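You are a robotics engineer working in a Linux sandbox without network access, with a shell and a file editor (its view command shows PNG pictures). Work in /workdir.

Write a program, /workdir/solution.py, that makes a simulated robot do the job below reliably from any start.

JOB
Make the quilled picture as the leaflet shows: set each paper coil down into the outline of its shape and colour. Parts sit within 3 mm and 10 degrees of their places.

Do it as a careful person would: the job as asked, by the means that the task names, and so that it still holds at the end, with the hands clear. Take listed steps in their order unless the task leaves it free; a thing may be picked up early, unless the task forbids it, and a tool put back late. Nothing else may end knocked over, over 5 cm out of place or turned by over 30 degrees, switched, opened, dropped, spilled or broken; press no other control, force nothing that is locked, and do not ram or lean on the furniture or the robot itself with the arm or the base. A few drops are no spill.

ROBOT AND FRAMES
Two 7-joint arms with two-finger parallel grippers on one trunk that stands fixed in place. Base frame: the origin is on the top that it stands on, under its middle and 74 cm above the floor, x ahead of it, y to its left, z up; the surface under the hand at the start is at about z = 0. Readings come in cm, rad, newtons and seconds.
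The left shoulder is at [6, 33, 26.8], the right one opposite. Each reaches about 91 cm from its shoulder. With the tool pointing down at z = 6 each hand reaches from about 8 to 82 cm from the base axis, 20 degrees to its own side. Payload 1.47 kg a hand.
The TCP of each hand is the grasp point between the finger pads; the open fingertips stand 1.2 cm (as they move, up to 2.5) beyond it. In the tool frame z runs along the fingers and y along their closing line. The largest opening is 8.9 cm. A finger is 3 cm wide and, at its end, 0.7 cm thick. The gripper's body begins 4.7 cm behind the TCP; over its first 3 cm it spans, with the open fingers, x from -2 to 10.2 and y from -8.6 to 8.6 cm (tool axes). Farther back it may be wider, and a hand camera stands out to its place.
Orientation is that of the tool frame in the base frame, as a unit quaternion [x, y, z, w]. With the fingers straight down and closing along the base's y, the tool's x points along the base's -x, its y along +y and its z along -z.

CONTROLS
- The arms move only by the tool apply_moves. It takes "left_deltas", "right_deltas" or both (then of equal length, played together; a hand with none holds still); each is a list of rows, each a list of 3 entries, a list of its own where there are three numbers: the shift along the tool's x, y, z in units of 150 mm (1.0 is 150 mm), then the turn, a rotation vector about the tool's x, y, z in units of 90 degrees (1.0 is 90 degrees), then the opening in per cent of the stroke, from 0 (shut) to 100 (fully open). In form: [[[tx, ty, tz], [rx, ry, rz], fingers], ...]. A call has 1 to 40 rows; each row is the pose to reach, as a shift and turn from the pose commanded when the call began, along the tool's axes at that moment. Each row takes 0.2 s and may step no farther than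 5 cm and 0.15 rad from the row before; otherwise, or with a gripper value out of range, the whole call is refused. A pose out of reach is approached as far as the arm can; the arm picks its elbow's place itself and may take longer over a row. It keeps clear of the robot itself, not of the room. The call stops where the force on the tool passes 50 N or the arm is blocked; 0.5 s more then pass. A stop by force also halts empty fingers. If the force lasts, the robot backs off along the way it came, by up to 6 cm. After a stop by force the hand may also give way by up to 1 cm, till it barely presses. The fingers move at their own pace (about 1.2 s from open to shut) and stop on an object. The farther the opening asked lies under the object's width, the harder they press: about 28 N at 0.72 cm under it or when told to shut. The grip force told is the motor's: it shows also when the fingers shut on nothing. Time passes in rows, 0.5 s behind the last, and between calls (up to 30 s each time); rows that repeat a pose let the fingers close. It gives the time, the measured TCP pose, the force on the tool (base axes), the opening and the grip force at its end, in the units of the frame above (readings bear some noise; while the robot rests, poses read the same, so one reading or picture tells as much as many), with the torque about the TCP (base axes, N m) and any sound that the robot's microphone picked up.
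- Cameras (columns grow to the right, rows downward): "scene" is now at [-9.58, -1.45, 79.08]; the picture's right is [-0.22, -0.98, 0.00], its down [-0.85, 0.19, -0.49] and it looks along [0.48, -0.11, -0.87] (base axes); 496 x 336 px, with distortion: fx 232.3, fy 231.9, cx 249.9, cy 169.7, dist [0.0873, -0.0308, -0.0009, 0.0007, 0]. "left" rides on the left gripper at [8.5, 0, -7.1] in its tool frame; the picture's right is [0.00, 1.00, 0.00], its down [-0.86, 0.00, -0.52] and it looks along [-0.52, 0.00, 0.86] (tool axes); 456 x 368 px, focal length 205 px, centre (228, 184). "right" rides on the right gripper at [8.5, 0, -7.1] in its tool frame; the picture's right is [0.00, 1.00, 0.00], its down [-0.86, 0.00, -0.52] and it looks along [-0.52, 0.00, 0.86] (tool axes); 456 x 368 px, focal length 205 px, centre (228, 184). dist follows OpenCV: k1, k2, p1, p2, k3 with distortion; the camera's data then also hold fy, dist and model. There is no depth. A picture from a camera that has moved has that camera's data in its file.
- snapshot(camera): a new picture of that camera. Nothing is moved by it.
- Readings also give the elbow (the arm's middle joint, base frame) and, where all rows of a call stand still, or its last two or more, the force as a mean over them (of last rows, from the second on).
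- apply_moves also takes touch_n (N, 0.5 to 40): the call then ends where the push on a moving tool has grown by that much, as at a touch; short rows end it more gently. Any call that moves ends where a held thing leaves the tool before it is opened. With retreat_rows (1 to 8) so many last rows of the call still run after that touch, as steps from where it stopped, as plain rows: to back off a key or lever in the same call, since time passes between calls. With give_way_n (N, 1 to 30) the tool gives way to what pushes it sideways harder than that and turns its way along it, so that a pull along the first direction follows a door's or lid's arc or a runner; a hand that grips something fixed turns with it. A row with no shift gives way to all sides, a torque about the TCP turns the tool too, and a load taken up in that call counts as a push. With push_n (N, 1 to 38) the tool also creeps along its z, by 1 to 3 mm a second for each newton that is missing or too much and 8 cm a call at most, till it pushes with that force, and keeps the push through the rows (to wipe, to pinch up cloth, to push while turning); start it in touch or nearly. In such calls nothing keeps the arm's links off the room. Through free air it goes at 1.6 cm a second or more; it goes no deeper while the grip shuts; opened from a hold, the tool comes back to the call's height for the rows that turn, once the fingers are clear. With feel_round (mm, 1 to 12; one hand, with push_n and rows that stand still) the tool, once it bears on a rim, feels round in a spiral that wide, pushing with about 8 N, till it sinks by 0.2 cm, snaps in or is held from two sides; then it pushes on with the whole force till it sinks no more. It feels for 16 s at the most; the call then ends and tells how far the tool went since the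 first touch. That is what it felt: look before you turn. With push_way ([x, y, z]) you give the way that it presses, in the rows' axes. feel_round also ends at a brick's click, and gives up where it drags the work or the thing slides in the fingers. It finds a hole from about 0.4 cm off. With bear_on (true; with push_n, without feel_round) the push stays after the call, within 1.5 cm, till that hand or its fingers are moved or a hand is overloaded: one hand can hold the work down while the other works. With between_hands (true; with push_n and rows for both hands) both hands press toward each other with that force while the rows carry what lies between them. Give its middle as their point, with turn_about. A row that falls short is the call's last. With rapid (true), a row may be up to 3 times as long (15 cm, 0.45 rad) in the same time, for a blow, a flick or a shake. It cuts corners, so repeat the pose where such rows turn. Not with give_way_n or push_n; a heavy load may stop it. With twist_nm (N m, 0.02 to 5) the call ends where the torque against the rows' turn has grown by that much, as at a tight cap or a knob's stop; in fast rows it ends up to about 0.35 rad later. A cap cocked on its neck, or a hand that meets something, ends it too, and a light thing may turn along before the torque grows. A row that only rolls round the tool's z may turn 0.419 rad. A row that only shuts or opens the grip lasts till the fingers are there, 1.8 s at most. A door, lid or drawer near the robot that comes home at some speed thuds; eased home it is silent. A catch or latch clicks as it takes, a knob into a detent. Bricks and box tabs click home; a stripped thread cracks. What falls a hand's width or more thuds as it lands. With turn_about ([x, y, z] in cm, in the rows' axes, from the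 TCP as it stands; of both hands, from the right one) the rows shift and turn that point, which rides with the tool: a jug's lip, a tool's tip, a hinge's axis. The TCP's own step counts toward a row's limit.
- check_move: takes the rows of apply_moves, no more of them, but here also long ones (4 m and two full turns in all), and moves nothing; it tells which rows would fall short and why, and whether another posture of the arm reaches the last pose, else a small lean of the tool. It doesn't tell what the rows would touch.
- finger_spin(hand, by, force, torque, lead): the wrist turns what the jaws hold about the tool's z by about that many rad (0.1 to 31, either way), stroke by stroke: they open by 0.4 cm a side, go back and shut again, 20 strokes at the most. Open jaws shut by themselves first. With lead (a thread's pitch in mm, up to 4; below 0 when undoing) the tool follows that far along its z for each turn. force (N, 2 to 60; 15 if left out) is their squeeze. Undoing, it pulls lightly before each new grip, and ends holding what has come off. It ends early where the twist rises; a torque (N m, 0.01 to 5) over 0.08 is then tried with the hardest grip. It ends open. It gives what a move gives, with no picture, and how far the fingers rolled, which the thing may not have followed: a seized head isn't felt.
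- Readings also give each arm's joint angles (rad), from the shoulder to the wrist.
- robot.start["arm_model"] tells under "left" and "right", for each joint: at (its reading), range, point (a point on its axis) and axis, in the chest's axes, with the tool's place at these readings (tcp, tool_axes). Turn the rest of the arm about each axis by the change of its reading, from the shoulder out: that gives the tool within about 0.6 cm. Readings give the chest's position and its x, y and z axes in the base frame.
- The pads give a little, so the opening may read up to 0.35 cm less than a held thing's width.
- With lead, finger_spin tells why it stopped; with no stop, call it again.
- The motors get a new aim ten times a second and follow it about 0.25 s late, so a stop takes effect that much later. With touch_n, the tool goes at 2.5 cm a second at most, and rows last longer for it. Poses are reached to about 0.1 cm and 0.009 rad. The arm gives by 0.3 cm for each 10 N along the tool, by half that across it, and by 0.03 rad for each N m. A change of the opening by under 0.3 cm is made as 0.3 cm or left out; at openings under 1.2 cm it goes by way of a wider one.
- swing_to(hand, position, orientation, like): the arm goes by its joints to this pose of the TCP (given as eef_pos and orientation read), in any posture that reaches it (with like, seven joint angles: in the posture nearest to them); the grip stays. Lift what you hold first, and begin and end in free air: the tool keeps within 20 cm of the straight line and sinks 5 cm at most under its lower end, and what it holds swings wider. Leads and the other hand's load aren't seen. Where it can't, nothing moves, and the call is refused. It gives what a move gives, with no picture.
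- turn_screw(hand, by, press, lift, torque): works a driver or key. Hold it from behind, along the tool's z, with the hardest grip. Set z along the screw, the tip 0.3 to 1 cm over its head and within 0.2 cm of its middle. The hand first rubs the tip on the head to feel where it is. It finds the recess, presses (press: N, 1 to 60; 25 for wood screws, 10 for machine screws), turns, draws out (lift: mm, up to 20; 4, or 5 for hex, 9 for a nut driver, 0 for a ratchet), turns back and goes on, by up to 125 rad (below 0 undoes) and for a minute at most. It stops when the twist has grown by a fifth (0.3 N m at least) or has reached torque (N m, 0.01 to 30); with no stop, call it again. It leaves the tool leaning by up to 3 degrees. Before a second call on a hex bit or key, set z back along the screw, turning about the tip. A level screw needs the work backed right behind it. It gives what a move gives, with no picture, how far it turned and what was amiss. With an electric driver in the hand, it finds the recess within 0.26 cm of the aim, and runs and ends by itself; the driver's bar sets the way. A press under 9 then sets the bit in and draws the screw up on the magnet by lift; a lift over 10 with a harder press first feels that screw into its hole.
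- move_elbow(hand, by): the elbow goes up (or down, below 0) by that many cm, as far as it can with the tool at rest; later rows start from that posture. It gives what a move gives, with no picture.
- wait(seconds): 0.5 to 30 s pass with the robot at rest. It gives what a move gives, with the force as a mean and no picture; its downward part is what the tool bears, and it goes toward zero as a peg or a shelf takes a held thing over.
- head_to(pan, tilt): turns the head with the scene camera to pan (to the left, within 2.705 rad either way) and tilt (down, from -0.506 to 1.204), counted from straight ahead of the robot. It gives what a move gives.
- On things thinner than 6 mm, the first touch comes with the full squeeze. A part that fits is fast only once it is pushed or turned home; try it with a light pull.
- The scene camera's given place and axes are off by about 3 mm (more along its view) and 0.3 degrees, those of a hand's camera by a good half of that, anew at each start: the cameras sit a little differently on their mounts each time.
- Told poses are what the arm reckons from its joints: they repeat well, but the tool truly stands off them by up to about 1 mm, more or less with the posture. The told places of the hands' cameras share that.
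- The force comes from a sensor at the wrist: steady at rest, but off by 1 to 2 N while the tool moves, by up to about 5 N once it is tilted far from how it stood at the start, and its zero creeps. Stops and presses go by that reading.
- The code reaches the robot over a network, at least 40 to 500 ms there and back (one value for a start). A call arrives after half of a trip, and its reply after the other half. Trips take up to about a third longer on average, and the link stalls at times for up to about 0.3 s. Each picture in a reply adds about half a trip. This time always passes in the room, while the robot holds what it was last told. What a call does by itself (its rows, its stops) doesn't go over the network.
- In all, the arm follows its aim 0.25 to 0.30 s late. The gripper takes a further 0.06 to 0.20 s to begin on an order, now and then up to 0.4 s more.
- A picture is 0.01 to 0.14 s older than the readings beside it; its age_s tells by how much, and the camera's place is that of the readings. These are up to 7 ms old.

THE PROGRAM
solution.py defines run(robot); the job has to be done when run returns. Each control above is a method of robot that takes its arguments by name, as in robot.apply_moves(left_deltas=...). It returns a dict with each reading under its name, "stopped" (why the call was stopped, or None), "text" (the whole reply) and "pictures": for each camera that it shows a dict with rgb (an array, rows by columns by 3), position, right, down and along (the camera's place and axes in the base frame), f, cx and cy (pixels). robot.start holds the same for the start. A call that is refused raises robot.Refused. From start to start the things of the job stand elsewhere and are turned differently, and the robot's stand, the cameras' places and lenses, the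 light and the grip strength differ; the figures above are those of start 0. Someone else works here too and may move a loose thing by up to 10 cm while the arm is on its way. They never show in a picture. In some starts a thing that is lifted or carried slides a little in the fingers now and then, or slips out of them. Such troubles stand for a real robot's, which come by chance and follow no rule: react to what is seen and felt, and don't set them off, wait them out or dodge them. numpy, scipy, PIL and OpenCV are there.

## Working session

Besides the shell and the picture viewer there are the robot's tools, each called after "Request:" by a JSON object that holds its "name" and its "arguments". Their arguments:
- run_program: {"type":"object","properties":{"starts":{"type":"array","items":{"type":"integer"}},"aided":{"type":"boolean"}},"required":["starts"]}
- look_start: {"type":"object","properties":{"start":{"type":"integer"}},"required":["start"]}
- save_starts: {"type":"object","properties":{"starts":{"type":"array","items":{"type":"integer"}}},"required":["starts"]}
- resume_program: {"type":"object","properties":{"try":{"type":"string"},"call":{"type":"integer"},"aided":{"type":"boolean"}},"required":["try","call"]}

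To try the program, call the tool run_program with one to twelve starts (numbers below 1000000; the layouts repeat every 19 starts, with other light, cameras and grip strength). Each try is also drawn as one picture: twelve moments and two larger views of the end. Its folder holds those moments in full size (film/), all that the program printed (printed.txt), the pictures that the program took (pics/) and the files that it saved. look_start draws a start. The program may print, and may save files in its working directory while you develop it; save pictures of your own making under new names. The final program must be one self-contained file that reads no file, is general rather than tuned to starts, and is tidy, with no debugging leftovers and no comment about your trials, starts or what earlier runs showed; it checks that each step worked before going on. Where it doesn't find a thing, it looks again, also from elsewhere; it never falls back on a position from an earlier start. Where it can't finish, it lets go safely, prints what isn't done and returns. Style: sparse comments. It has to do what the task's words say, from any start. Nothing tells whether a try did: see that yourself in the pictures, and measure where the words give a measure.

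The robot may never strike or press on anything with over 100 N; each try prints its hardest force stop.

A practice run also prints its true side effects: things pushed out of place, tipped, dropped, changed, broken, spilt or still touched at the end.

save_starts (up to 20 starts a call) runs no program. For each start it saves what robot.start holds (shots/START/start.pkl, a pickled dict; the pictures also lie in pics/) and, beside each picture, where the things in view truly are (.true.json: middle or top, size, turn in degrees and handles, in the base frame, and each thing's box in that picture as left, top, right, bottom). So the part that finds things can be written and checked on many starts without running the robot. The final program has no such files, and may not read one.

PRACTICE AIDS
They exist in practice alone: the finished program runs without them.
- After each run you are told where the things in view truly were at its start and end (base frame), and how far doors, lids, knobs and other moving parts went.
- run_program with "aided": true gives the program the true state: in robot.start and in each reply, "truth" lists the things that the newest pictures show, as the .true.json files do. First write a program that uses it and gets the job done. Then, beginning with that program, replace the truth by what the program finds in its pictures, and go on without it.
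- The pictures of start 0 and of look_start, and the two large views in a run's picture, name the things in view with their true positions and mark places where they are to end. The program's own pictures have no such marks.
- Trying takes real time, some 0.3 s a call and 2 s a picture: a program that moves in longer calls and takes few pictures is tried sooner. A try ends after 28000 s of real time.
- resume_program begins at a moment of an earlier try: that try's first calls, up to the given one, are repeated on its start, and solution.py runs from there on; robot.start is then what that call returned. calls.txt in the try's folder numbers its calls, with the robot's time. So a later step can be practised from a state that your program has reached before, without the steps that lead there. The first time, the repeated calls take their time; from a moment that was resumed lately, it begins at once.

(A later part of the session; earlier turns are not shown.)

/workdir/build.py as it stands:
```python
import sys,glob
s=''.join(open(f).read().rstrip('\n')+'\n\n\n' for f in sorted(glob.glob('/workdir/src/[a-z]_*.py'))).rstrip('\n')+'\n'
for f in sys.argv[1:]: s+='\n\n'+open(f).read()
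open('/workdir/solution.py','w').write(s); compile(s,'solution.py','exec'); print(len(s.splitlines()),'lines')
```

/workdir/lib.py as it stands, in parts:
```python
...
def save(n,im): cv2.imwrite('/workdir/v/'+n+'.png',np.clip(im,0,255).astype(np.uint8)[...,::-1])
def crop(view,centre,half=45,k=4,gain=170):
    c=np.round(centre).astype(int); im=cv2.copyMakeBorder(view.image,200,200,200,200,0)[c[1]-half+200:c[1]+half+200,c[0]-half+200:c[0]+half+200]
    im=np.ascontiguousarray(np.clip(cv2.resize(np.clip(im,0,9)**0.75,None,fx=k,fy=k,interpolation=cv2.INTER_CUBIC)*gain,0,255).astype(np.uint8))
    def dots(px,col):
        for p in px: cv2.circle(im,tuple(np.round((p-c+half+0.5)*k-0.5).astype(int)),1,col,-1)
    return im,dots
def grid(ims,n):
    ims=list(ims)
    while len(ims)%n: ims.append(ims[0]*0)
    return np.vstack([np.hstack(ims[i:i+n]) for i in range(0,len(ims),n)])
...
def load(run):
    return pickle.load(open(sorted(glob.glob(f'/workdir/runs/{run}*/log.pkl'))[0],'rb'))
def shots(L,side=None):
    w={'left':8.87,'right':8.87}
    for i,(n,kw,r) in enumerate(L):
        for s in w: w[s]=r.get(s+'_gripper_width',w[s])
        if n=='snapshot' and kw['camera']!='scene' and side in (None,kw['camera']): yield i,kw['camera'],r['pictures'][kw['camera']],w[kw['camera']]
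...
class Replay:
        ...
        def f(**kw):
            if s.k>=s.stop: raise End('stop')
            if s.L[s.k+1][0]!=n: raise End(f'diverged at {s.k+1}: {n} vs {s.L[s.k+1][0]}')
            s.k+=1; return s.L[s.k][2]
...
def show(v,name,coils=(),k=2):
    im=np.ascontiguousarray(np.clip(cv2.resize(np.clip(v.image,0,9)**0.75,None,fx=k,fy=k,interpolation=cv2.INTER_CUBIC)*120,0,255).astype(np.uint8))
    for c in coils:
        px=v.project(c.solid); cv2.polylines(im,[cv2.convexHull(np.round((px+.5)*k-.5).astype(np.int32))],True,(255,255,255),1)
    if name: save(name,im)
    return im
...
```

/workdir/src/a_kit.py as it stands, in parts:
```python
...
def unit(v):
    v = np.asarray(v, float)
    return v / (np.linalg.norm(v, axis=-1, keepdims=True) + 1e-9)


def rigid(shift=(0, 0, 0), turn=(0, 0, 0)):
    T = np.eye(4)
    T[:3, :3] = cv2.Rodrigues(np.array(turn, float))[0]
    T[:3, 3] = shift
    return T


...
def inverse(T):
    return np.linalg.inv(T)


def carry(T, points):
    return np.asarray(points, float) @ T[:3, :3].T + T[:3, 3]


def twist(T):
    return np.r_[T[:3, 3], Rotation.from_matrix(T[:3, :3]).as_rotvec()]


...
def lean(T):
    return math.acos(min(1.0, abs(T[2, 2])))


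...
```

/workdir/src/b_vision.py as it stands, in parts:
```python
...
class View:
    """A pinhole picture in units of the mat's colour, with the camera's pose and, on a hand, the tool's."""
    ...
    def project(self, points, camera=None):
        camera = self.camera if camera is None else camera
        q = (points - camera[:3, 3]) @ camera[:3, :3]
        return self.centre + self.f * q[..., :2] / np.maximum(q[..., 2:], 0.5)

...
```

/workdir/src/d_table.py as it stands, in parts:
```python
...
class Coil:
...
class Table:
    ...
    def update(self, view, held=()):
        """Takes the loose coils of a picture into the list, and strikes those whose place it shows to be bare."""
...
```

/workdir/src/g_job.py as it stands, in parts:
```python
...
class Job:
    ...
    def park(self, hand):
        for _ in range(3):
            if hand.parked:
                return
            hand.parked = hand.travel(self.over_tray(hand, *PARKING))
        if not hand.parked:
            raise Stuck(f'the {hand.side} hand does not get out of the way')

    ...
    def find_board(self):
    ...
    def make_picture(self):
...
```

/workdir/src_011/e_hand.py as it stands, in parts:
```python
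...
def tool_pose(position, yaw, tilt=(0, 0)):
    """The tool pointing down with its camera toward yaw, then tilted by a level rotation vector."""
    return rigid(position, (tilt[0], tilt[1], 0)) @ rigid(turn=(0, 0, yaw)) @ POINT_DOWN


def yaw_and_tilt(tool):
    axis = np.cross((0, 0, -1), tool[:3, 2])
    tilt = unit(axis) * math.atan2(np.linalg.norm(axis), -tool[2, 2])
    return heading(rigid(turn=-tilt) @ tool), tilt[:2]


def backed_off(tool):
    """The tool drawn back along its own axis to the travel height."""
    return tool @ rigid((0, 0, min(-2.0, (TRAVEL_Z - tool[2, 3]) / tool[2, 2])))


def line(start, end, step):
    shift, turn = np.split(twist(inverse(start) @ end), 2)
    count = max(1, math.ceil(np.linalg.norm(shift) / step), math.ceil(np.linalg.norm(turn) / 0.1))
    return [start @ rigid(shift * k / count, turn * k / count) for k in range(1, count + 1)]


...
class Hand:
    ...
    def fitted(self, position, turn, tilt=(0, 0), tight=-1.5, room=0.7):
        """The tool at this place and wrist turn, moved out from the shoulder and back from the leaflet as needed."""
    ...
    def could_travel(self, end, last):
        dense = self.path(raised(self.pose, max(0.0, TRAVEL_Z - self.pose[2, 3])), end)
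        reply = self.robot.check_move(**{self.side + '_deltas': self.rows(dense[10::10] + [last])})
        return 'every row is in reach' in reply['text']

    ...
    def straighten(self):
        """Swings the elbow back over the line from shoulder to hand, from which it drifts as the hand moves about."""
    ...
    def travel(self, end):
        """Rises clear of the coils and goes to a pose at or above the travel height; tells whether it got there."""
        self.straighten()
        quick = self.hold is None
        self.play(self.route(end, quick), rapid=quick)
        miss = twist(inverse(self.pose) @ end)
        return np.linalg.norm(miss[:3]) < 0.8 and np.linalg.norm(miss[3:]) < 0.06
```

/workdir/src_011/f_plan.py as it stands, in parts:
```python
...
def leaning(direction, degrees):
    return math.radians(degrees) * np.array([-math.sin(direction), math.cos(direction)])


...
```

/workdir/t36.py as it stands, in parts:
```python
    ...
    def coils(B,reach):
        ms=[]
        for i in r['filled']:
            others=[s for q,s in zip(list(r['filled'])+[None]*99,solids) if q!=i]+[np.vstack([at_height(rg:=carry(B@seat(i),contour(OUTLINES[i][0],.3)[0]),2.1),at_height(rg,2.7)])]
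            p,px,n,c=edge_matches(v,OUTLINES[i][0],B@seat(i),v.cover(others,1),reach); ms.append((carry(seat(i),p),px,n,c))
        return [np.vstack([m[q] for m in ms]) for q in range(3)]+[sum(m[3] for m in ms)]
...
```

```bash
cd /workdir && cat > tr.sh <<'EOF'
#!/bin/bash
# tr.sh run from to
grep -v "swing" runs/$1/trace.txt | tail -n +4 | awk -v a=${2:-0} -v b=${3:-99999} '{k=substr($1,2)+0; if(k>=a&&k<=b) print}' | sed -e 's/ exact True d.*//' -e 's/ tilt 0 / /' -e 's/ F [0-9.]*//' -e 's/  */ /g' | cut -c1-${W:-150}
EOF
chmod +x tr.sh; ./tr.sh 011_start1 0 330 | grep -v "insert True" | head -60; grep missing runs/011*/trace.txt | cut -c1-100
```

```text
[35 52s] grip True left brown at [39.06 40.93 1.3 ] sc 0.98 cost 0.0 lean 0 turn 77 w 2.28/2.29
[36 56s] STOP apply_moves stopped in row 18 (left hand): the held thing left the tool; the commanded pose is now the measured one
[42 64s] locate brown NONE
[42 64s] examine EXAMINE brown [37.45 11.7 7.82]
[42 64s] still_holds LOST [37.46 11.63 9.53]
[46 74s] search SEARCH ['brown'] -> or(46,-12) or(45,35) ye(32,26) gr(39,27) ye(49,21) ye(32,-14) re(25,27) bl(38,-15) gr(25,34) pi(39,33) re(32,34) o
[52 82s] locate brown NONE
[52 82s] examine EXAMINE brown [37.54 13.36 3.24]
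[56 89s] search SEARCH ['brown'] -> or(46,-12) or(46,35) ye(32,26) gr(39,27) ye(49,21) ye(32,-14) re(25,27) bl(38,-15) gr(25,34) pi(39,33) re(32,34) o
[62 97s] locate brown NONE
[62 97s] examine EXAMINE brown [37.55 13.32 3.24]
[66 105s] search SEARCH ['brown'] -> or(46,-12) or(46,35) ye(32,26) gr(39,27) ye(49,21) ye(32,-14) re(25,27) bl(38,-15) gr(25,34) pi(39,33) re(32,34) 
[72 112s] locate brown NONE
[72 112s] examine EXAMINE brown [37.49 13.1 2.9 ]
[76 120s] search SEARCH ['brown'] -> or(46,-12) or(45,35) ye(32,26) gr(39,27) ye(49,21) ye(32,-14) re(25,27) bl(38,-15) gr(25,34) pi(39,33) re(32,34) 
[83 130s] locate brown NONE
[83 130s] examine EXAMINE brown [37.52 13.35 3.24]
[87 137s] search SEARCH ['brown'] -> or(46,-12) or(45,35) ye(32,26) gr(39,27) ye(49,21) ye(32,-14) re(25,27) bl(38,-15) gr(25,34) pi(39,33) re(32,34) 
[93 145s] locate brown NONE
[93 145s] examine EXAMINE brown [37.54 13.33 3.24]
[97 153s] search SEARCH ['brown'] -> or(46,-12) or(45,35) ye(32,26) gr(39,27) ye(49,21) ye(32,-14) re(25,27) bl(38,-15) gr(25,34) pi(39,33) re(32,34) 
[104 162s] locate brown NONE
[104 162s] examine EXAMINE brown [37.53 13.33 3.24]
[108 170s] search SEARCH ['brown'] -> or(46,-12) or(45,35) ye(32,26) gr(39,27) ye(49,21) ye(32,-14) re(25,27) bl(38,-15) gr(25,34) pi(39,33) re(32,34)
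[114 178s] locate brown NONE
[114 178s] examine EXAMINE brown [37.54 13.33 3.24]
[118 186s] search SEARCH ['brown'] -> or(46,-12) or(46,35) ye(32,26) gr(39,27) ye(49,21) ye(32,-14) re(25,27) bl(38,-15) gr(25,34) pi(39,33) re(32,34)
[125 195s] locate brown NONE
[125 195s] examine EXAMINE brown [37.51 13.34 3.24]
[129 203s] search SEARCH ['brown'] -> or(46,-12) or(45,35) ye(32,26) gr(39,27) ye(49,21) ye(32,-14) re(25,27) bl(38,-15) gr(25,34) pi(39,33) re(32,34)
[135 210s] locate brown NONE
[135 210s] examine EXAMINE brown [37.55 13.32 3.24]
[139 218s] search SEARCH ['brown'] -> or(46,-12) or(45,35) ye(32,26) gr(39,27) ye(49,21) ye(32,-14) re(25,27) bl(38,-15) gr(25,34) pi(39,33) re(32,34)
[146 228s] locate brown NONE
[146 228s] examine EXAMINE brown [37.54 13.32 3.24]
[150 235s] search SEARCH ['brown'] -> or(46,-12) or(45,35) ye(32,26) gr(39,27) ye(49,21) ye(32,-14) re(25,27) bl(38,-15) gr(25,34) pi(39,33) re(32,34)
[156 243s] locate brown NONE
[156 243s] examine EXAMINE brown [37.52 13.34 3.24]
[160 251s] search SEARCH ['brown'] -> or(46,-12) or(46,35) ye(32,26) gr(39,27) ye(49,21) ye(32,-14) re(25,27) bl(38,-15) gr(25,34) pi(39,33) re(32,34)
[167 260s] locate brown NONE
[167 260s] examine EXAMINE brown [37.52 13.32 3.24]
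[171 268s] search SEARCH ['brown'] -> or(46,-12) or(45,35) ye(32,26) gr(39,27) ye(49,21) ye(32,-14) re(25,27) bl(38,-15) gr(25,34) pi(39,33) re(32,34)
[177 276s] locate brown NONE
[177 276s] examine EXAMINE brown [37.55 13.33 3.24]
[181 284s] search SEARCH ['brown'] -> or(46,-12) or(45,35) ye(32,26) gr(39,27) ye(49,21) ye(32,-14) re(25,27) bl(38,-15) gr(25,34) pi(39,33) re(32,34)
[188 293s] locate brown NONE
[188 293s] examine EXAMINE brown [37.52 13.34 3.24]
[192 301s] search SEARCH ['brown'] -> or(46,-12) or(45,35) ye(32,26) gr(39,27) ye(49,21) ye(32,-14) re(25,27) bl(38,-15) gr(25,34) pi(39,33) re(32,34)
[198 309s] locate brown NONE
[198 309s] examine EXAMINE brown [37.55 13.36 3.24]
[202 317s] search SEARCH ['brown'] -> or(46,-12) or(46,35) ye(32,26) gr(39,27) ye(49,21) ye(32,-14) re(25,27) bl(38,-15) gr(25,34) pi(39,33) re(32,34)
[209 326s] locate brown NONE
[209 326s] examine EXAMINE brown [37.51 13.34 3.24]
[214 333s] grip True left orange at [45.48 34.68 1.3 ] sc 0.94 cost 0.0 lean 0 turn 104 w 2.00/2.00
[218 341s] insert False orange dz 0.37 at [42.02 13.75] MISS
[232 359s] grip True right orange at [ 31.31 -26.01 1.3 ] sc 0.90 cost 0.0 lean 0 turn -82 w 2.00/2.00
[234 364s] displacement orange [-0.35 -0.05] 0.53 SLID
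[239 374s] set_down right [ 25.73 -12.33 7.85] lean 1
[244 379s] grip True right orange at [ 26.06 -12.16 1.3 ] sc 0.91 cost 0.0 lean 0 turn -13 w 2.00/2.00
[256 396s] grip True right orange at [ 45.87 -11.68 1.3 ] sc 0.91 cost 0.0 lean 0 turn 39 w 2.00/2.00
runs/011_start0/trace.txt:[804 1234s] missing none filled 18
runs/011_start0/trace.txt:[1050 1583s] missing none filled 18
runs/011_start0/trace.txt:[1296 1928s] missing none filled 18
runs/011_start1/trace.txt:[949 1275s] missing {6} filled 17
runs/011_start1/trace.txt:[1294 1708s] missing none filled 16
runs/011_start1/trace.txt:[1639 2139s] missing none filled 16
runs/011_start12/trace.txt:[1115 1492s] missing none filled 17
runs/011_start12/trace.txt:[1392 1846s] missing none filled 18
runs/011_start12/trace.txt:[1628 2142s] missing {16} filled 18
runs/011_start16/trace.txt:[824 1071s] missing none filled 15
runs/011_start16/trace.txt:[1360 1731s] missing none filled 15
runs/011_start16/trace.txt:[1888 2384s] missing {8} filled 15
runs/011_start4/trace.txt:[835 1261s] missing none filled 18
runs/011_start4/trace.txt:[1084 1616s] missing {6} filled 18
runs/011_start4/trace.txt:[1157 1744s] missing {13, 15} filled 18
runs/011_start6/trace.txt:[548 1044s] missing {5} filled 18
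runs/011_start6/trace.txt:[692 1312s] missing none filled 17
runs/011_start6/trace.txt:[857 1603s] missing none filled 17
```

```bash
cd /workdir && cat > t39.py <<'EOF'
from lib import *
run=sys.argv[1]; L=load(run); cal=pickle.load(open(f'runs/{run}/cal.pkl','rb')); name=sys.argv[2]; ims=[]
S={i:(s,p,w) for i,s,p,w in shots(L)}
for i in map(int,sys.argv[3:]):
    s,p,w=S[i]; v=View(p,*cal[s],w)
    ts=[t for t in L[i][2].get('truth',[]) if t['name'].startswith(name)]
    t=min(ts,key=lambda t:np.linalg.norm(np.array(t['centre'])[:2]-v.tool[:2,3])) if ts else None
    print(i,s,v.tool[:3,3],t and {k:t[k] for k in ('centre','yaw','tilt')})
    ims.append(crop(v,v.project(np.array(t['centre']) if t else v.tool[:3,3]*(1,1,0)+(0,0,2.5)),55,4,120)[0])
save('a',grid(ims,3))
EOF
python3 - <<'EOF'
from lib import *
L=load('011_start1')
for i in range(33,43): n,k,r=L[i]; print(i,n,r.get('time'),r.get('left_eef_pos'),r.get('left_gripper_width'),r.get('left_grip_force'),len(k.get('left_deltas',[])),[l for l in r['text'].split('\n') if 'sound' in l or 'heard' in l])
EOF
python3 t39.py 011_start1 brown 35 38 40 42 48 52
```

```text
33 apply_moves 50.4 [39.06, 40.86, 3.8] 3.31 0.1 6 []
34 apply_moves 51.6 [39.06, 40.86, 3.82] 2.29 17.9 1 []
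35 snapshot None None None None 0 []
36 apply_moves 56.2 [37.46, 11.65, 7.82] 1.93 0.2 18 []
37 apply_moves 58.0 [37.47, 11.7, 9.51] 7.0 0.0 6 []
38 snapshot None None None None 0 []
39 apply_moves 60.8 [37.44, 11.61, 9.43] 7.0 0.0 9 []
40 snapshot None None None None 0 []
41 apply_moves 63.8 [37.45, 11.62, 9.53] 7.0 0.1 9 []
42 snapshot None None None None 0 []
35 left [39.062 40.893  3.817] {'centre': [39.1, 40.9, 1.3], 'yaw': -94.0, 'tilt': 1}
38 left [37.471 11.746  9.528] {'centre': [37.5, 13.0, 3.5], 'yaw': 178.0, 'tilt': 0}
40 left [37.441 11.663  9.418] {'centre': [37.5, 13.0, 3.5], 'yaw': 178.0, 'tilt': 0}
42 left [37.459 11.627  9.53 ] {'centre': [37.5, 13.0, 3.5], 'yaw': 178.0, 'tilt': 0}
48 left [37.533 13.316  9.468] {'centre': [37.5, 13.0, 3.5], 'yaw': 178.0, 'tilt': 0}
52 left [37.524 13.4    9.461] {'centre': [37.5, 13.0, 3.5], 'yaw': 178.0, 'tilt': 0}
```

View /workdir/v/a.png

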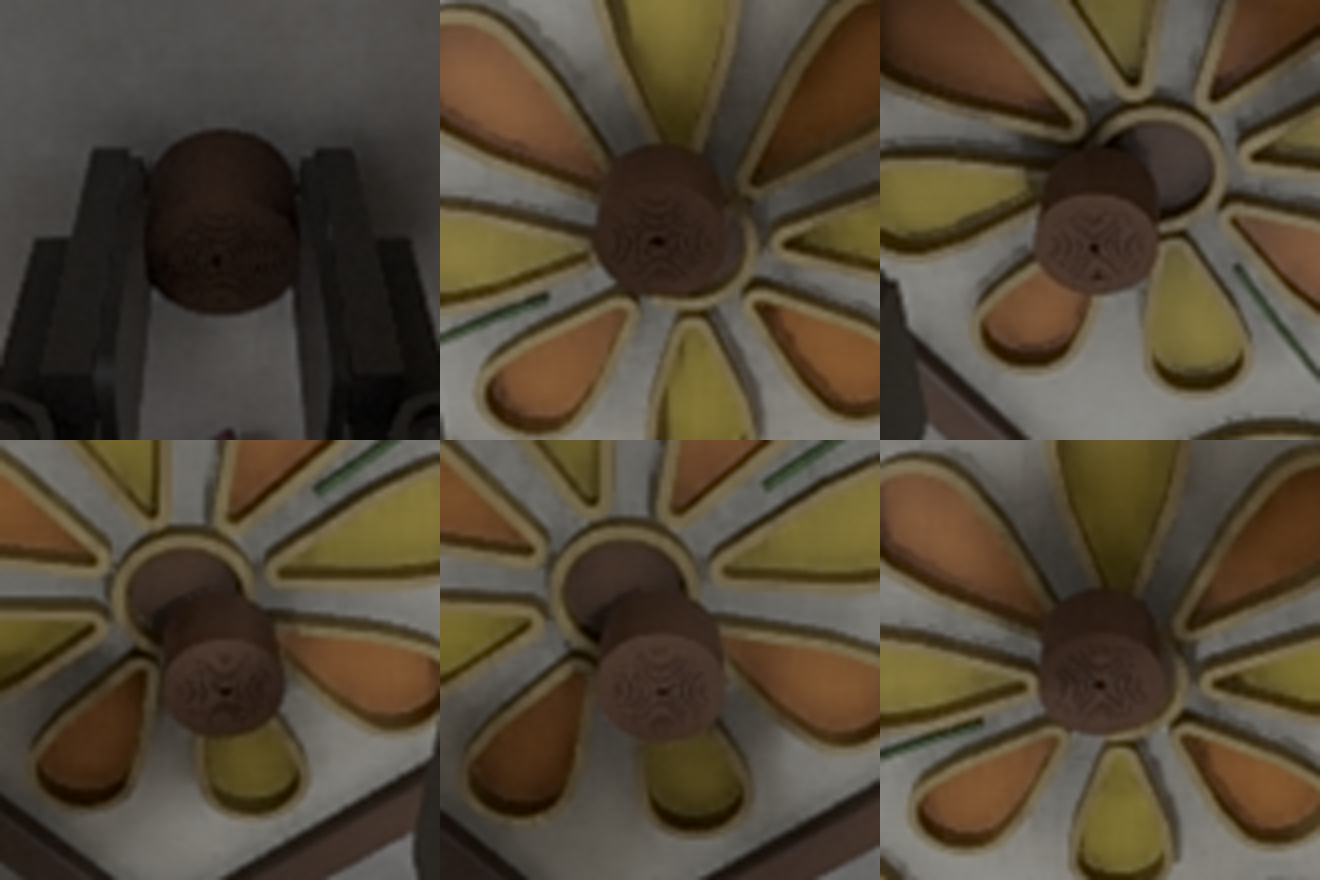

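```bash
cd /workdir && cat >> lib.py <<'EOF'
def pack(v):
    d=dict(v.__dict__); d['white']=np.median(v.raw/np.maximum(v.image,1e-6),axis=(0,1)); d['raw']=v.raw.astype(np.uint8); d['image']=None; d['fits']={}; return d
def unpack(d):
    v=View.__new__(View); v.__dict__.update(d); v.fits={}; v.raw=v.raw.astype(np.float32); v.image=v.raw/np.float32(v.white); return v
def pack_table(T): return dict(board=T.board,tray=T.tray,filled=set(T.filled),coils=[{k:v for k,v in c.__dict__.items() if k!='view'} for c in T.coils])
def unpack_table(d):
    T=Table(d['board'],d['tray']); T.filled=set(d['filled'])
    for c in d['coils']: x=Coil(c['colour'],c['pose']); x.__dict__.update(c); T.coils.append(x)
    return T
def truth_at(L,k,back=6):
    T={}
    for n,kw,r in L[max(0,k-back):k+1]:
        for t in r.get('truth',[]) or []:
            if n=='snapshot': T[(t['name'],tuple(np.round(t['centre'])))]=t
    return list(T.values())
EOF
cat > t40.py <<'EOF'
from lib import *
import lib
cases=[]; miss=[]
for run in sys.argv[2:]:
    run,_,stop=run.partition(':'); L=load(run); R=Replay(L,int(stop) if stop else None); j=Job(R)
    def loc(T,views,colour,around,f=Table.locate):
        d=dict(run=run,k=R.k,views=[pack(v) for v in views],table=pack_table(T),colour=colour,around=around,truth=[t for t in truth_at(L,R.k) if t['name'].startswith(colour)])
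        cases.append(d); return f(T,views,colour,around)
    def mis(T,views,f=Table.missing):
        miss.append(dict(run=run,k=R.k,views=[pack(v) for v in views],table=pack_table(T))); return f(T,views)
    j.table.locate=lambda *a:loc(j.table,*a); j.table.missing=lambda *a:mis(j.table,*a)
    try: j.make_picture()
    except End as e: print(run,e,R.k,len(cases))
pickle.dump((cases,miss),open(sys.argv[1],'wb'))
EOF
(SRC=src_011 python3 t40.py c1.pkl 011_start1:960 011_start6 011_start4 > /tmp/o1 2>&1 &  SRC=src_011 python3 t40.py c2.pkl 011_start16 011_start12 > /tmp/o2 2>&1; wait); cat /tmp/o1 /tmp/o2; for s in 16 6 4 12; do echo == $s; ./tr.sh 011_start$s | grep -E "locate|LOST|NO GRASP|SEARCH|SHORT|PRESS|STOP" | cut -c1-140 | head -24; done
```

```text
011_start1 stop 960 18
== 16
[114 172s] locate yellow NONE
[368 510s] locate pink NONE
[592 780s] locate pink NONE
[1130 1445s] locate pink NONE
[1256 1600s] locate pink NONE
[1544 1963s] locate pink NONE
[1564 1987s] STOP apply_moves stopped in row 5 (right hand): the held thing left the tool; the commanded pose is now the measured one
[1570 1996s] locate blue [ 35.82 -16.35 3.54] yaw 36 agree 0.87
[1578 2006s] locate blue [ 35.82 -16.33 3.52] tilt 2 yaw 36 agree 0.86
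[1578 2006s] still_holds LOST [ 35.84 -16.32 9.5 ]
[1594 2030s] locate pink NONE
== 6
[311 620s] search SEARCH ['blue'] -> re(24,20) re(31,28) re(16,-31) bl(4,-21)
[469 881s] choose NO GRASP red [ 16.39 -31.39 0.8 ]
[475 908s] locate red [ 16.21 -31.09 0.86] tilt 1 yaw -3 agree 0.99
[479 908s] choose NO GRASP red [ 16.21 -31.09 0.86]
[487 927s] locate red [ 16.23 -31.1 0.86] tilt 1 yaw 1 agree 0.99
[489 927s] choose NO GRASP red [ 16.23 -31.1 0.86]
[534 1021s] locate red NONE
[542 1035s] locate red NONE
[542 1035s] search SEARCH ['red'] -> re(16,-31)
[591 1134s] locate orange NONE
[599 1148s] locate orange NONE
[599 1148s] search SEARCH ['orange'] -> re(16,-31)
[605 1159s] locate red [ 16.22 -31.1 0.83] tilt 1 yaw 5 agree 0.99
[623 1159s] choose NO GRASP red [ 16.22 -31.1 0.83]
[631 1191s] locate red [ 16.18 -31.08 0.8 ] tilt 1 yaw 2 agree 0.94
[631 1191s] choose NO GRASP red [ 16.18 -31.08 0.8 ]
[678 1288s] locate red NONE
[686 1302s] locate red NONE
[686 1302s] search SEARCH ['red'] -> re(16,-31)
[735 1401s] locate orange NONE
[743 1415s] locate orange NONE
[743 1415s] search SEARCH ['orange'] -> re(16,-31)
[749 1425s] locate red [ 16.2 -31.11 0.84] tilt 1 yaw -32 agree 0.99
[770 1425s] choose NO GRASP red [ 16.2 -31.11 0.84]
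== 4
[295 490s] STOP apply_moves stopped in row 9 (right hand): the arm was blocked (forearm on something outside); the commanded pose is now the
[295 490s] travel SHORT right [ 19.34 -25.23 7.8 ] [ 24.59 -28.22 10.6 ] 'time: 490.5\nleft_eef_pos: [33.79, 43.62, 14.89]\nleft_orientation
[298 494s] STOP apply_moves stopped in row 4 (right hand): the arm was blocked (forearm on something outside); the commanded pose is now the
[298 494s] travel SHORT right [ 19.47 -25.18 7.8 ] [ 22.96 -27.41 9.72] 'time: 494.2\nleft_eef_pos: [33.79, 43.62, 14.89]\nleft_orientation:
[1096 1643s] STOP apply_moves stopped in row 11 (right hand): the arm was blocked; the commanded pose is now the measured one
[1096 1643s] travel SHORT right [ 29.04 -34.66 18. ] [ 28.98 -28.06 16.91] 'time: 1642.9\nleft_eef_pos: [33.74, 43.58, 15.05]\nleft_orientat
[1098 1646s] STOP apply_moves stopped in row 4 (right hand): the arm was blocked (forearm on something outside); the commanded pose is now t
[1098 1646s] travel SHORT right [ 33.34 -32.43 16. ] [ 29.86 -29.06 16.69] 'time: 1645.8\nleft_eef_pos: [33.74, 43.59, 15.05]\nleft_orientat
[1100 1649s] STOP apply_moves stopped in row 5 (right hand): the arm was blocked (forearm on something outside); the commanded pose is now t
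[1100 1649s] travel SHORT right [ 39.57 -20.55 16. ] [ 31.95 -27.53 16.49] 'time: 1648.8\nleft_eef_pos: [33.74, 43.58, 15.05]\nleft_orientat
[1128 1695s] locate yellow NONE
[1136 1707s] locate yellow NONE
[1136 1707s] search SEARCH ['yellow'] -> bl(37,-14)
[295] PRESS hardest press of base, trunk or arm so far: 69 N
== 12
[38 60s] locate orange NONE
```

```bash
cd /workdir && free -m | head -2; ls -la runs/011_start16/log.pkl c1.pkl c2.pkl 2>&1; python3 - <<'EOF'
from lib import *
L=load('011_start4')
for i in list(range(288,304))+list(range(1090,1104)):
    n,k,r=L[i]
    if 'right_elbow' in r: print(i,n,len(k.get('right_deltas',[])),r['right_eef_pos'],'elbow',r['right_elbow'],r['right_joint angles'],(r['stopped'] or '')[:50])
EOF
```

```text
               total        used        free      shared  buff/cache   available
Mem:            3984         363        3204          13         652        3621
-rw-r--r-- 1 agent agent  86746287 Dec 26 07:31 c1.pkl
-rw-r--r-- 1 agent agent  32276921 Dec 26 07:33 c2.pkl
-rw-r--r-- 1 agent agent 390169923 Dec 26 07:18 runs/011_start16/log.pkl
289 apply_moves 0 [32.47, -32.27, 14.78] elbow [-6.67, -41.31, 52.39] [0.435, -0.693, -0.421, 2.833, -0.314, 0.984, 1.85] 
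290 apply_moves 0 [32.47, -32.27, 14.78] elbow [-6.67, -41.31, 52.39] [0.435, -0.693, -0.421, 2.833, -0.314, 0.984, 1.85] 
291 apply_moves 0 [32.47, -32.27, 14.78] elbow [-6.67, -41.31, 52.39] [0.435, -0.693, -0.421, 2.833, -0.314, 0.983, 1.85] 
292 swing_to 0 [32.47, -32.27, 14.78] elbow [-6.67, -41.31, 52.39] [0.435, -0.693, -0.421, 2.833, -0.314, 0.984, 1.85] 
293 apply_moves 0 [32.48, -32.26, 14.79] elbow [-6.67, -41.31, 52.39] [0.435, -0.693, -0.421, 2.833, -0.314, 0.983, 1.85] 
295 apply_moves 12 [24.66, -28.14, 10.6] elbow [-4.69, -46.31, 51.2] [0.745, -0.763, -0.497, 2.958, -0.407, 1.119, 0.782] stopped in row 9 (right hand): the arm was blocked
298 apply_moves 7 [23.04, -27.32, 9.72] elbow [-3.79, -46.4, 51.51] [0.792, -0.744, -0.49, 2.978, -0.384, 1.122, 0.421] stopped in row 4 (right hand): the arm was blocked
301 apply_moves 5 [19.59, -25.14, 7.79] elbow [2.89, -44.49, 54.09] [1.059, -0.55, -0.592, 2.929, -0.304, 1.14, -0.089] 
1091 apply_moves 5 [17.0, -2.01, 15.87] elbow [-3.49, -35.8, 54.9] [0.597, -0.468, 0.621, 2.618, 0.323, 0.946, 0.967] 
1093 swing_to 0 [16.98, -2.06, 15.89] elbow [3.41, -38.8, 55.92] [1.189, -0.393, 0.04, 2.637, 0.021, 0.899, 0.949] 
1094 apply_moves 9 [30.11, 5.77, 13.02] elbow [10.41, -26.4, 55.53] [0.913, 0.091, 0.101, 2.234, -0.012, 0.822, 2.403] 
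1096 apply_moves 11 [29.06, -27.98, 16.89] elbow [-8.89, -46.53, 48.8] [0.63, -0.899, -0.414, 2.871, -0.342, 1.141, 0.627] stopped in row 11 (right hand): the arm was blocke
1098 apply_moves 9 [29.94, -28.98, 16.68] elbow [-8.09, -46.3, 49.4] [0.634, -0.866, -0.459, 2.85, -0.377, 1.129, 0.271] stopped in row 4 (right hand): the arm was blocked
1100 apply_moves 12 [32.04, -27.44, 16.5] elbow [-4.5, -46.3, 51.2] [0.747, -0.756, -0.525, 2.787, -0.394, 1.077, -0.208] stopped in row 5 (right hand): the arm was blocked
1102 swing_to 0 [31.94, -27.56, 16.41] elbow [-7.8, -36.08, 53.01] [0.216, -0.672, -0.01, 2.81, -0.009, 1.004, -0.195] 
1103 apply_moves 10 [32.46, -32.33, 15.08] elbow [-7.61, -27.51, 52.7] [-0.278, -0.682, 0.309, 2.838, 0.239, 0.97, 1.396] 
```

View /workdir/runs/011_start4/film.png

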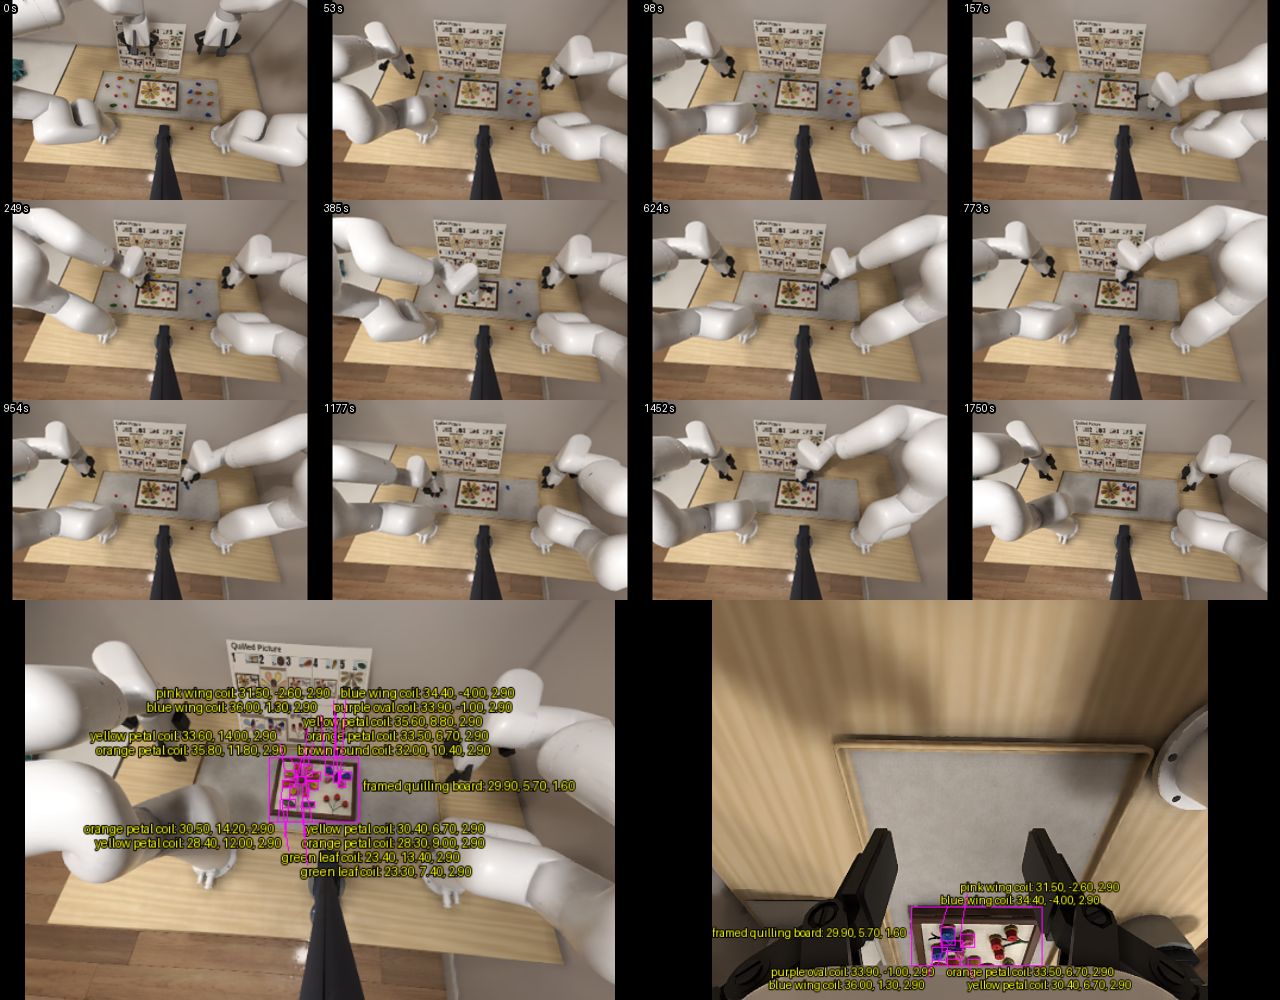

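```bash
cd /workdir && python3 - <<'EOF'
import pickle,glob
out=[]
for f in sorted(glob.glob('runs/011_start*/log.pkl')):
    L=pickle.load(open(f,'rb'))
    out.append([(n,k,{a:b for a,b in r.items() if a not in('pictures','truth')}) for n,k,r in L]); del L
pickle.dump(out,open('moves.pkl','wb'))
m=out[0][0][2]['arm_model']['right']; print(m if not isinstance(m,dict) else {k:v for k,v in m.items()})
EOF
```

```text
{'at': [1.22906, -0.55728, -0.97128, 2.19353, -0.46653, 1.31493, -2.67454], 'range': [[-3.05433, 3.05433], [-2.02458, 2.05949], [-3.05433, 3.05433], [-0.05236, 3.15905], [-3.05433, 3.05433], [-1.65806, 3.10669], [-3.05433, 3.05433]], 'point': [[6.0, -33.0, 0.0], [6.0, -33.0, 0.0], [0.81, -47.6, 24.87], [5.73, -46.68, 26.44], [38.51, -34.22, 24.48], [38.51, -34.22, 24.48], [45.3, -30.82, 14.79]], 'axis': [[0.0, 0.0, 1.0], [-0.9422, 0.3352, 0.0], [-0.1773, -0.4983, 0.8487], [-0.2968, 0.8493, 0.4366], [0.8656, 0.4323, -0.2525], [-0.4464, 0.8948, 0.0016], [-0.0002, 0.0017, -1.0]], 'slides': [False, False, False, False, False, False, False], 'tcp': [45.3, -30.79, -0.19], 'tool_axes': [[-1.0, 0.0042, 0.0002], [0.0042, 1.0, 0.0017], [-0.0002, 0.0017, -1.0]]}
```

```bash
cd /workdir && cat > t41.py <<'EOF'
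from lib import *
M=pickle.load(open('moves.pkl','rb'))
class Arm:
    def __init__(s,m,chest):
        s.at=np.array(m['at']); s.points=np.array(m['point'])+chest; s.axes=unit(np.array(m['axis']))
        s.tool=rigid(np.add(m['tcp'],chest)); s.tool[:3,:3]=Rotation.from_matrix(np.array(m['tool_axes']).T).as_matrix()
    def fk(s,q):
        T=np.eye(4); P=[];A=[]
        for p,a,d in zip(s.points,s.axes,q-s.at):
            P.append(carry(T,p)); A.append(T[:3,:3]@a); T=T@rigid(p,a*d)@rigid(-p)
        return T@s.tool,np.array(P),np.array(A)
    def step(s,q,goal,W,n=3):
        for _ in range(n):
            T,P,A=s.fk(q); J=np.vstack([np.cross(A,T[:3,3]-P).T/100,A.T]); e=np.r_[(goal[:3,3]-T[:3,3])/100,twist(goal@inverse(T))[3:]]
            q=q+W*(J.T@np.linalg.solve((J*W)@J.T+1e-6*np.eye(6),e))
        return q
cases=[]
for L in M:
    arms={s:Arm(L[0][2]['arm_model'][s],np.array([0,0,26.8])) for s in ('left','right')}; last=L[0][2]
    for n,k,r in L[1:330]:
        if n=='apply_moves' and not r['stopped']:
            s='left' if 'left_deltas' in k else 'right'; rows=k[s+'_deltas']; q0,q1=np.array(last[s+'_joint angles']),np.array(r[s+'_joint angles'])
            if np.abs(q1-q0).max()>.5 and 'out of reach' not in r['text']: cases.append((arms[s],q0,q1,rows,s,np.array(r[s+'_elbow'])))
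        if 'left_elbow' in r: last=r
print(len(cases))
def run(W,cs):
    E=[]
    for arm,q0,q1,rows,s,el in cs:
        T0=arm.fk(q0)[0]; q=q0; prev=T0
        for row in rows:
            g=T0@rigid(np.array(row[0])*15,np.array(row[1])*np.pi/2)
            for gg in line(prev,g,3): q=arm.step(q,gg,W,1)
            prev=g
        q=arm.step(q,g,W); E.append(np.r_[q[2]-q1[2],q1[2]-q0[2],(arm.fk(q)[1][2]-arm.fk(q1)[1][2])[1],q0[1],q1[1],q0[2],arm.fk(q1)[1][2:4].mean(0)*0+arm.fk(q1)[1][3]-el])
    return np.array(E)
if __name__=='__main__':
    E=run(np.ones(7),cases); print('j3 err',np.percentile(np.abs(E[:,0]),[50,90,99]),'drift',np.percentile(np.abs(E[:,1]),[50,90,99]),'elbow y err',np.percentile(np.abs(E[:,2]),[50,90,99]),'p4-elbow',np.abs(E[:,6:]).max(0))
    print(np.linalg.lstsq(np.c_[E[:,0]+E[:,1],E[:,5]],E[:,1],rcond=None)[0])
    print(E[np.argsort(-np.abs(E[:,0]))[:12],:6])
EOF
python3 t41.py
```

```text
322
j3 err [0.014 0.037 0.081] drift [0.182 0.421 0.672] elbow y err [0.058 0.237 0.917] p4-elbow [0.087 0.085 0.073]
[ 0.98  -0.021]
[[-0.097 -0.348  0.102 -0.485 -0.051 -0.01 ]
 [-0.089 -0.44   0.234 -0.494 -0.052 -0.134]
 [ 0.089 -0.195  0.368  0.07  -0.171  0.218]
 [ 0.082  0.213  1.304 -0.026 -0.585  0.009]
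 [-0.078 -0.505  0.392 -0.499 -0.051 -0.195]
 [-0.075 -0.334  0.251 -0.496 -0.038  0.093]
 [ 0.075 -0.409 -0.87  -0.03  -0.489  0.091]
 [ 0.073  0.045  1.175  0.122 -0.541  0.363]
 [ 0.068  0.053 -0.167 -0.126 -0.122 -0.009]
 [-0.068 -0.335  0.174 -0.485 -0.042  0.089]
 [-0.067 -0.459  0.323 -0.492 -0.047 -0.141]
 [-0.066 -0.335  0.146 -0.492 -0.042  0.108]]
```

```bash
cd /workdir && head -1 runs/011_start6/trace.txt | cut -c1-420; ./tr.sh 011_start6 290 345; python3 - <<'EOF'
from lib import *
L=load('011_start6'); cal=pickle.load(open('runs/011_start6/cal.pkl','rb'))
last=None
for i in range(603,624):
    n,k,r=L[i]
    if 'right_eef_pos' in r: last=rigid(r['right_eef_pos'],Rotation.from_quat(r['right_orientation']).as_rotvec())
    if n=='check_move' and i%3==0:
        row=k['right_deltas'][-1]; T=last@rigid(np.array(row[0])*15,np.array(row[1])*np.pi/2); print(i,T[:3,3],round(math.degrees(yaw_and_tilt(T)[0])),round(math.degrees(lean(T))),r['text'][:330].replace('\n',' | '))
ims=[]
for i,s,p,w in shots(L):
    if i in (601,603,605): ims.append(show(View(p,*cal[s],w),None,k=1))
save('a',grid(ims,3))
EOF
```

```text
[28 55s] prepare board [34.5   0.82] -90.1 tray [34.64  0.9 ] 0.2 coils 19 or(46,-21) ye(45,19) ye(31,-20) gr(40,21) pu(45,-26) bl(37,-21) pi(38,27) ye(31,19) gr(24,28) re(24,20) pi(31,-25) br(38,35) or(44,29) re(31,28) bl(8,-18) or(31,-32) or(38,-25) ye(38,-34) re(16,-31)
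[293 582s] insert False pink dz 0.41 at [37.23 -2.57] MISS
[298 592s] insert True pink dz -0.01 at [37.15 -2.55]
[311 620s] search SEARCH ['blue'] -> re(24,20) re(31,28) re(16,-31) bl(4,-21)
[318 632s] grip True right blue at [ 4.11 -21.42 0.8 ] sc 0.92 cost 1.7 lean 22 turn -4 w 2.10/2.13 exact False d [-0.3 0.01 -0.21 -0.07 -0.27 0.11]
[323 646s] set_down right [ 26.41 -19.28 7.8 ] lean 20
[330 654s] grip True right blue at [ 25.19 -20.1 1.3 ] sc 0.97 cost 0.6 lean 0 turn -3 w 2.10/2.08
[334 665s] insert True blue dz 0.03 at [39.38 -9.86]
[345 682s] grip True left red at [24.3 20.48 1.3 ] sc 0.95 cost 0.0 lean 0 turn 124 w 1.68/1.67
606 [ 16.27  -30.343   3.665] -25 26 right hand would fall short: row 7 (row 7: the arm would meet the robot's body; short by 4.0 cm and 0.0 rad; no clear posture reaches the last pose from here)
609 [ 16.5   -31.475   3.611] 50 26 right hand would fall short: row 7 (row 7: the arm would meet the robot's body; short by 3.9 cm and 0.0 rad; no clear posture reaches the last pose from here)
612 [ 16.457 -30.308   3.607] 155 32 right hand would fall short: row 7 (row 7: the arm would meet the robot's body; short by 2.9 cm and 0.0 rad; no clear posture reaches the last pose from here)
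615 [ 16.661 -31.617   3.467] 65 26 right hand would fall short: row 7 (row 7: the arm would meet the robot's body; short by 4.9 cm and 0.035 rad; no clear posture reaches the last pose from here)
618 [ 16.848 -31.7     3.314] -100 26 right hand would fall short: row 7 (row 7: the arm would meet the robot's body; short by 5.1 cm and 0.0 rad; no clear posture reaches the last pose from here)
621 [ 16.848 -31.7     3.314] 80 26 right hand would fall short: row 7 (row 7: the arm would meet the robot's body; short by 5.1 cm and 0.035 rad; no clear posture reaches the last pose from here)
```

View /workdir/v/a.png

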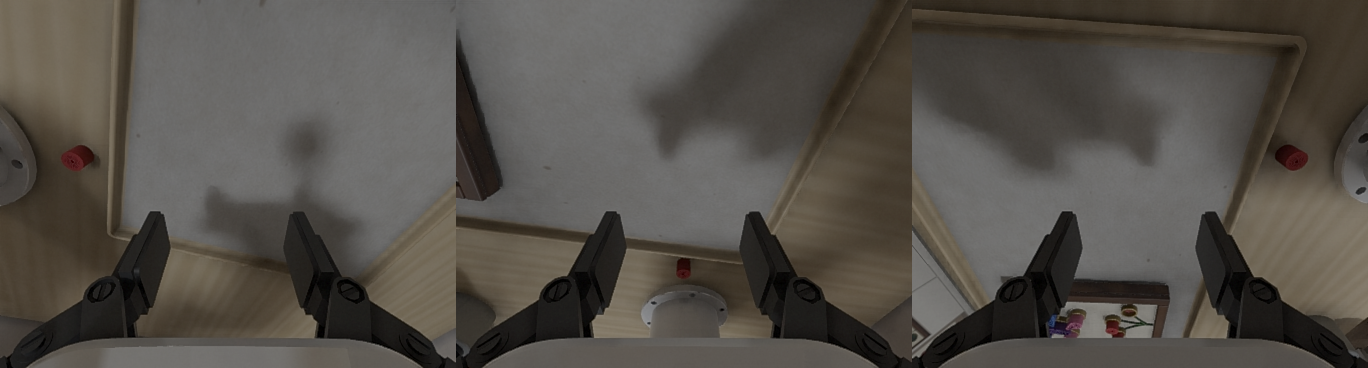

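```bash
cd /workdir && cat > exp3.py <<'EOF'
import re,pickle
def run(robot):
    job=Job(robot); job.find_board(); L,R=job.hands
    for h in job.hands: h.opening=2.8
    job.park(L); out=[]
    for b in (10,55,100):
        b=math.radians(b); way=np.array([math.cos(b),math.sin(b),0]); base=R.shoulder*(1,1,0)
        R.travel(R.fitted(base+way*27+(0,0,13),0)); R.joints=[0,0,1,0,0,0,0]; R.straighten()
        for r in (9,10.2,11.5):
            row=[]
            for deg in (20,26,32,40):
                s=''
                for turn in (0,20,45,90,150,-45):
                    tool=tool_pose(base+way*r+(0,0,0.9),b+math.radians(turn),leaning(b,deg))@rigid((0,0,-2.4))
                    rows=R.rows(line(R.pose,backed_off(tool),6)[::3]+[backed_off(tool),tool])
                    t=robot.check_move(right_deltas=rows)['text']; out.append((b,r,deg,turn,t))
                    m=re.findall(r'short by ([0-9.]+)',t); s+=' ok ' if 'every row' in t else ('B' if 'body' in t else 'r')+f'{float(m[-1]):.1f}' if m else ' ?? '
                    s+=' '
                row.append(f'{deg}: {s}')
            print(round(math.degrees(b)),r,' | '.join(row))
    job.park(R); L.parked=False
    L.travel(L.fitted(np.array([30,-10,13.]),0)); L.joints=[0,0,1,0,0,0,0]; L.straighten()
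    for b in (10,55,100):
        b=math.radians(b); way=np.array([math.cos(b),math.sin(b),0]); row=[]
        for r in (9,10.2):
          for deg in (0,15,30):
            s=''
            for turn in (0,90,-90):
                tool=tool_pose(base+way*r+(0,0,0.9),b+math.radians(turn),leaning(b+.5,deg))@rigid((0,0,-2.4))
                rows=L.rows(line(L.pose,backed_off(tool),6)[::3]+[backed_off(tool),tool])
                t=robot.check_move(left_deltas=rows)['text']; out.append(('L',b,r,deg,turn,t))
                m=re.findall(r'short by ([0-9.]+)',t); s+=' ok ' if 'every row' in t else ('B' if 'body' in t else 'r')+f'{float(m[-1]):.1f}' if m else ' ?? '
                s+=' '
            row.append(f'r{r} {deg}: {s}')
        print('L',round(math.degrees(b)),' | '.join(row))
    pickle.dump(out,open('out.pkl','wb'))
EOF
python3 build.py exp3.py
```

```text
1721 lines
```

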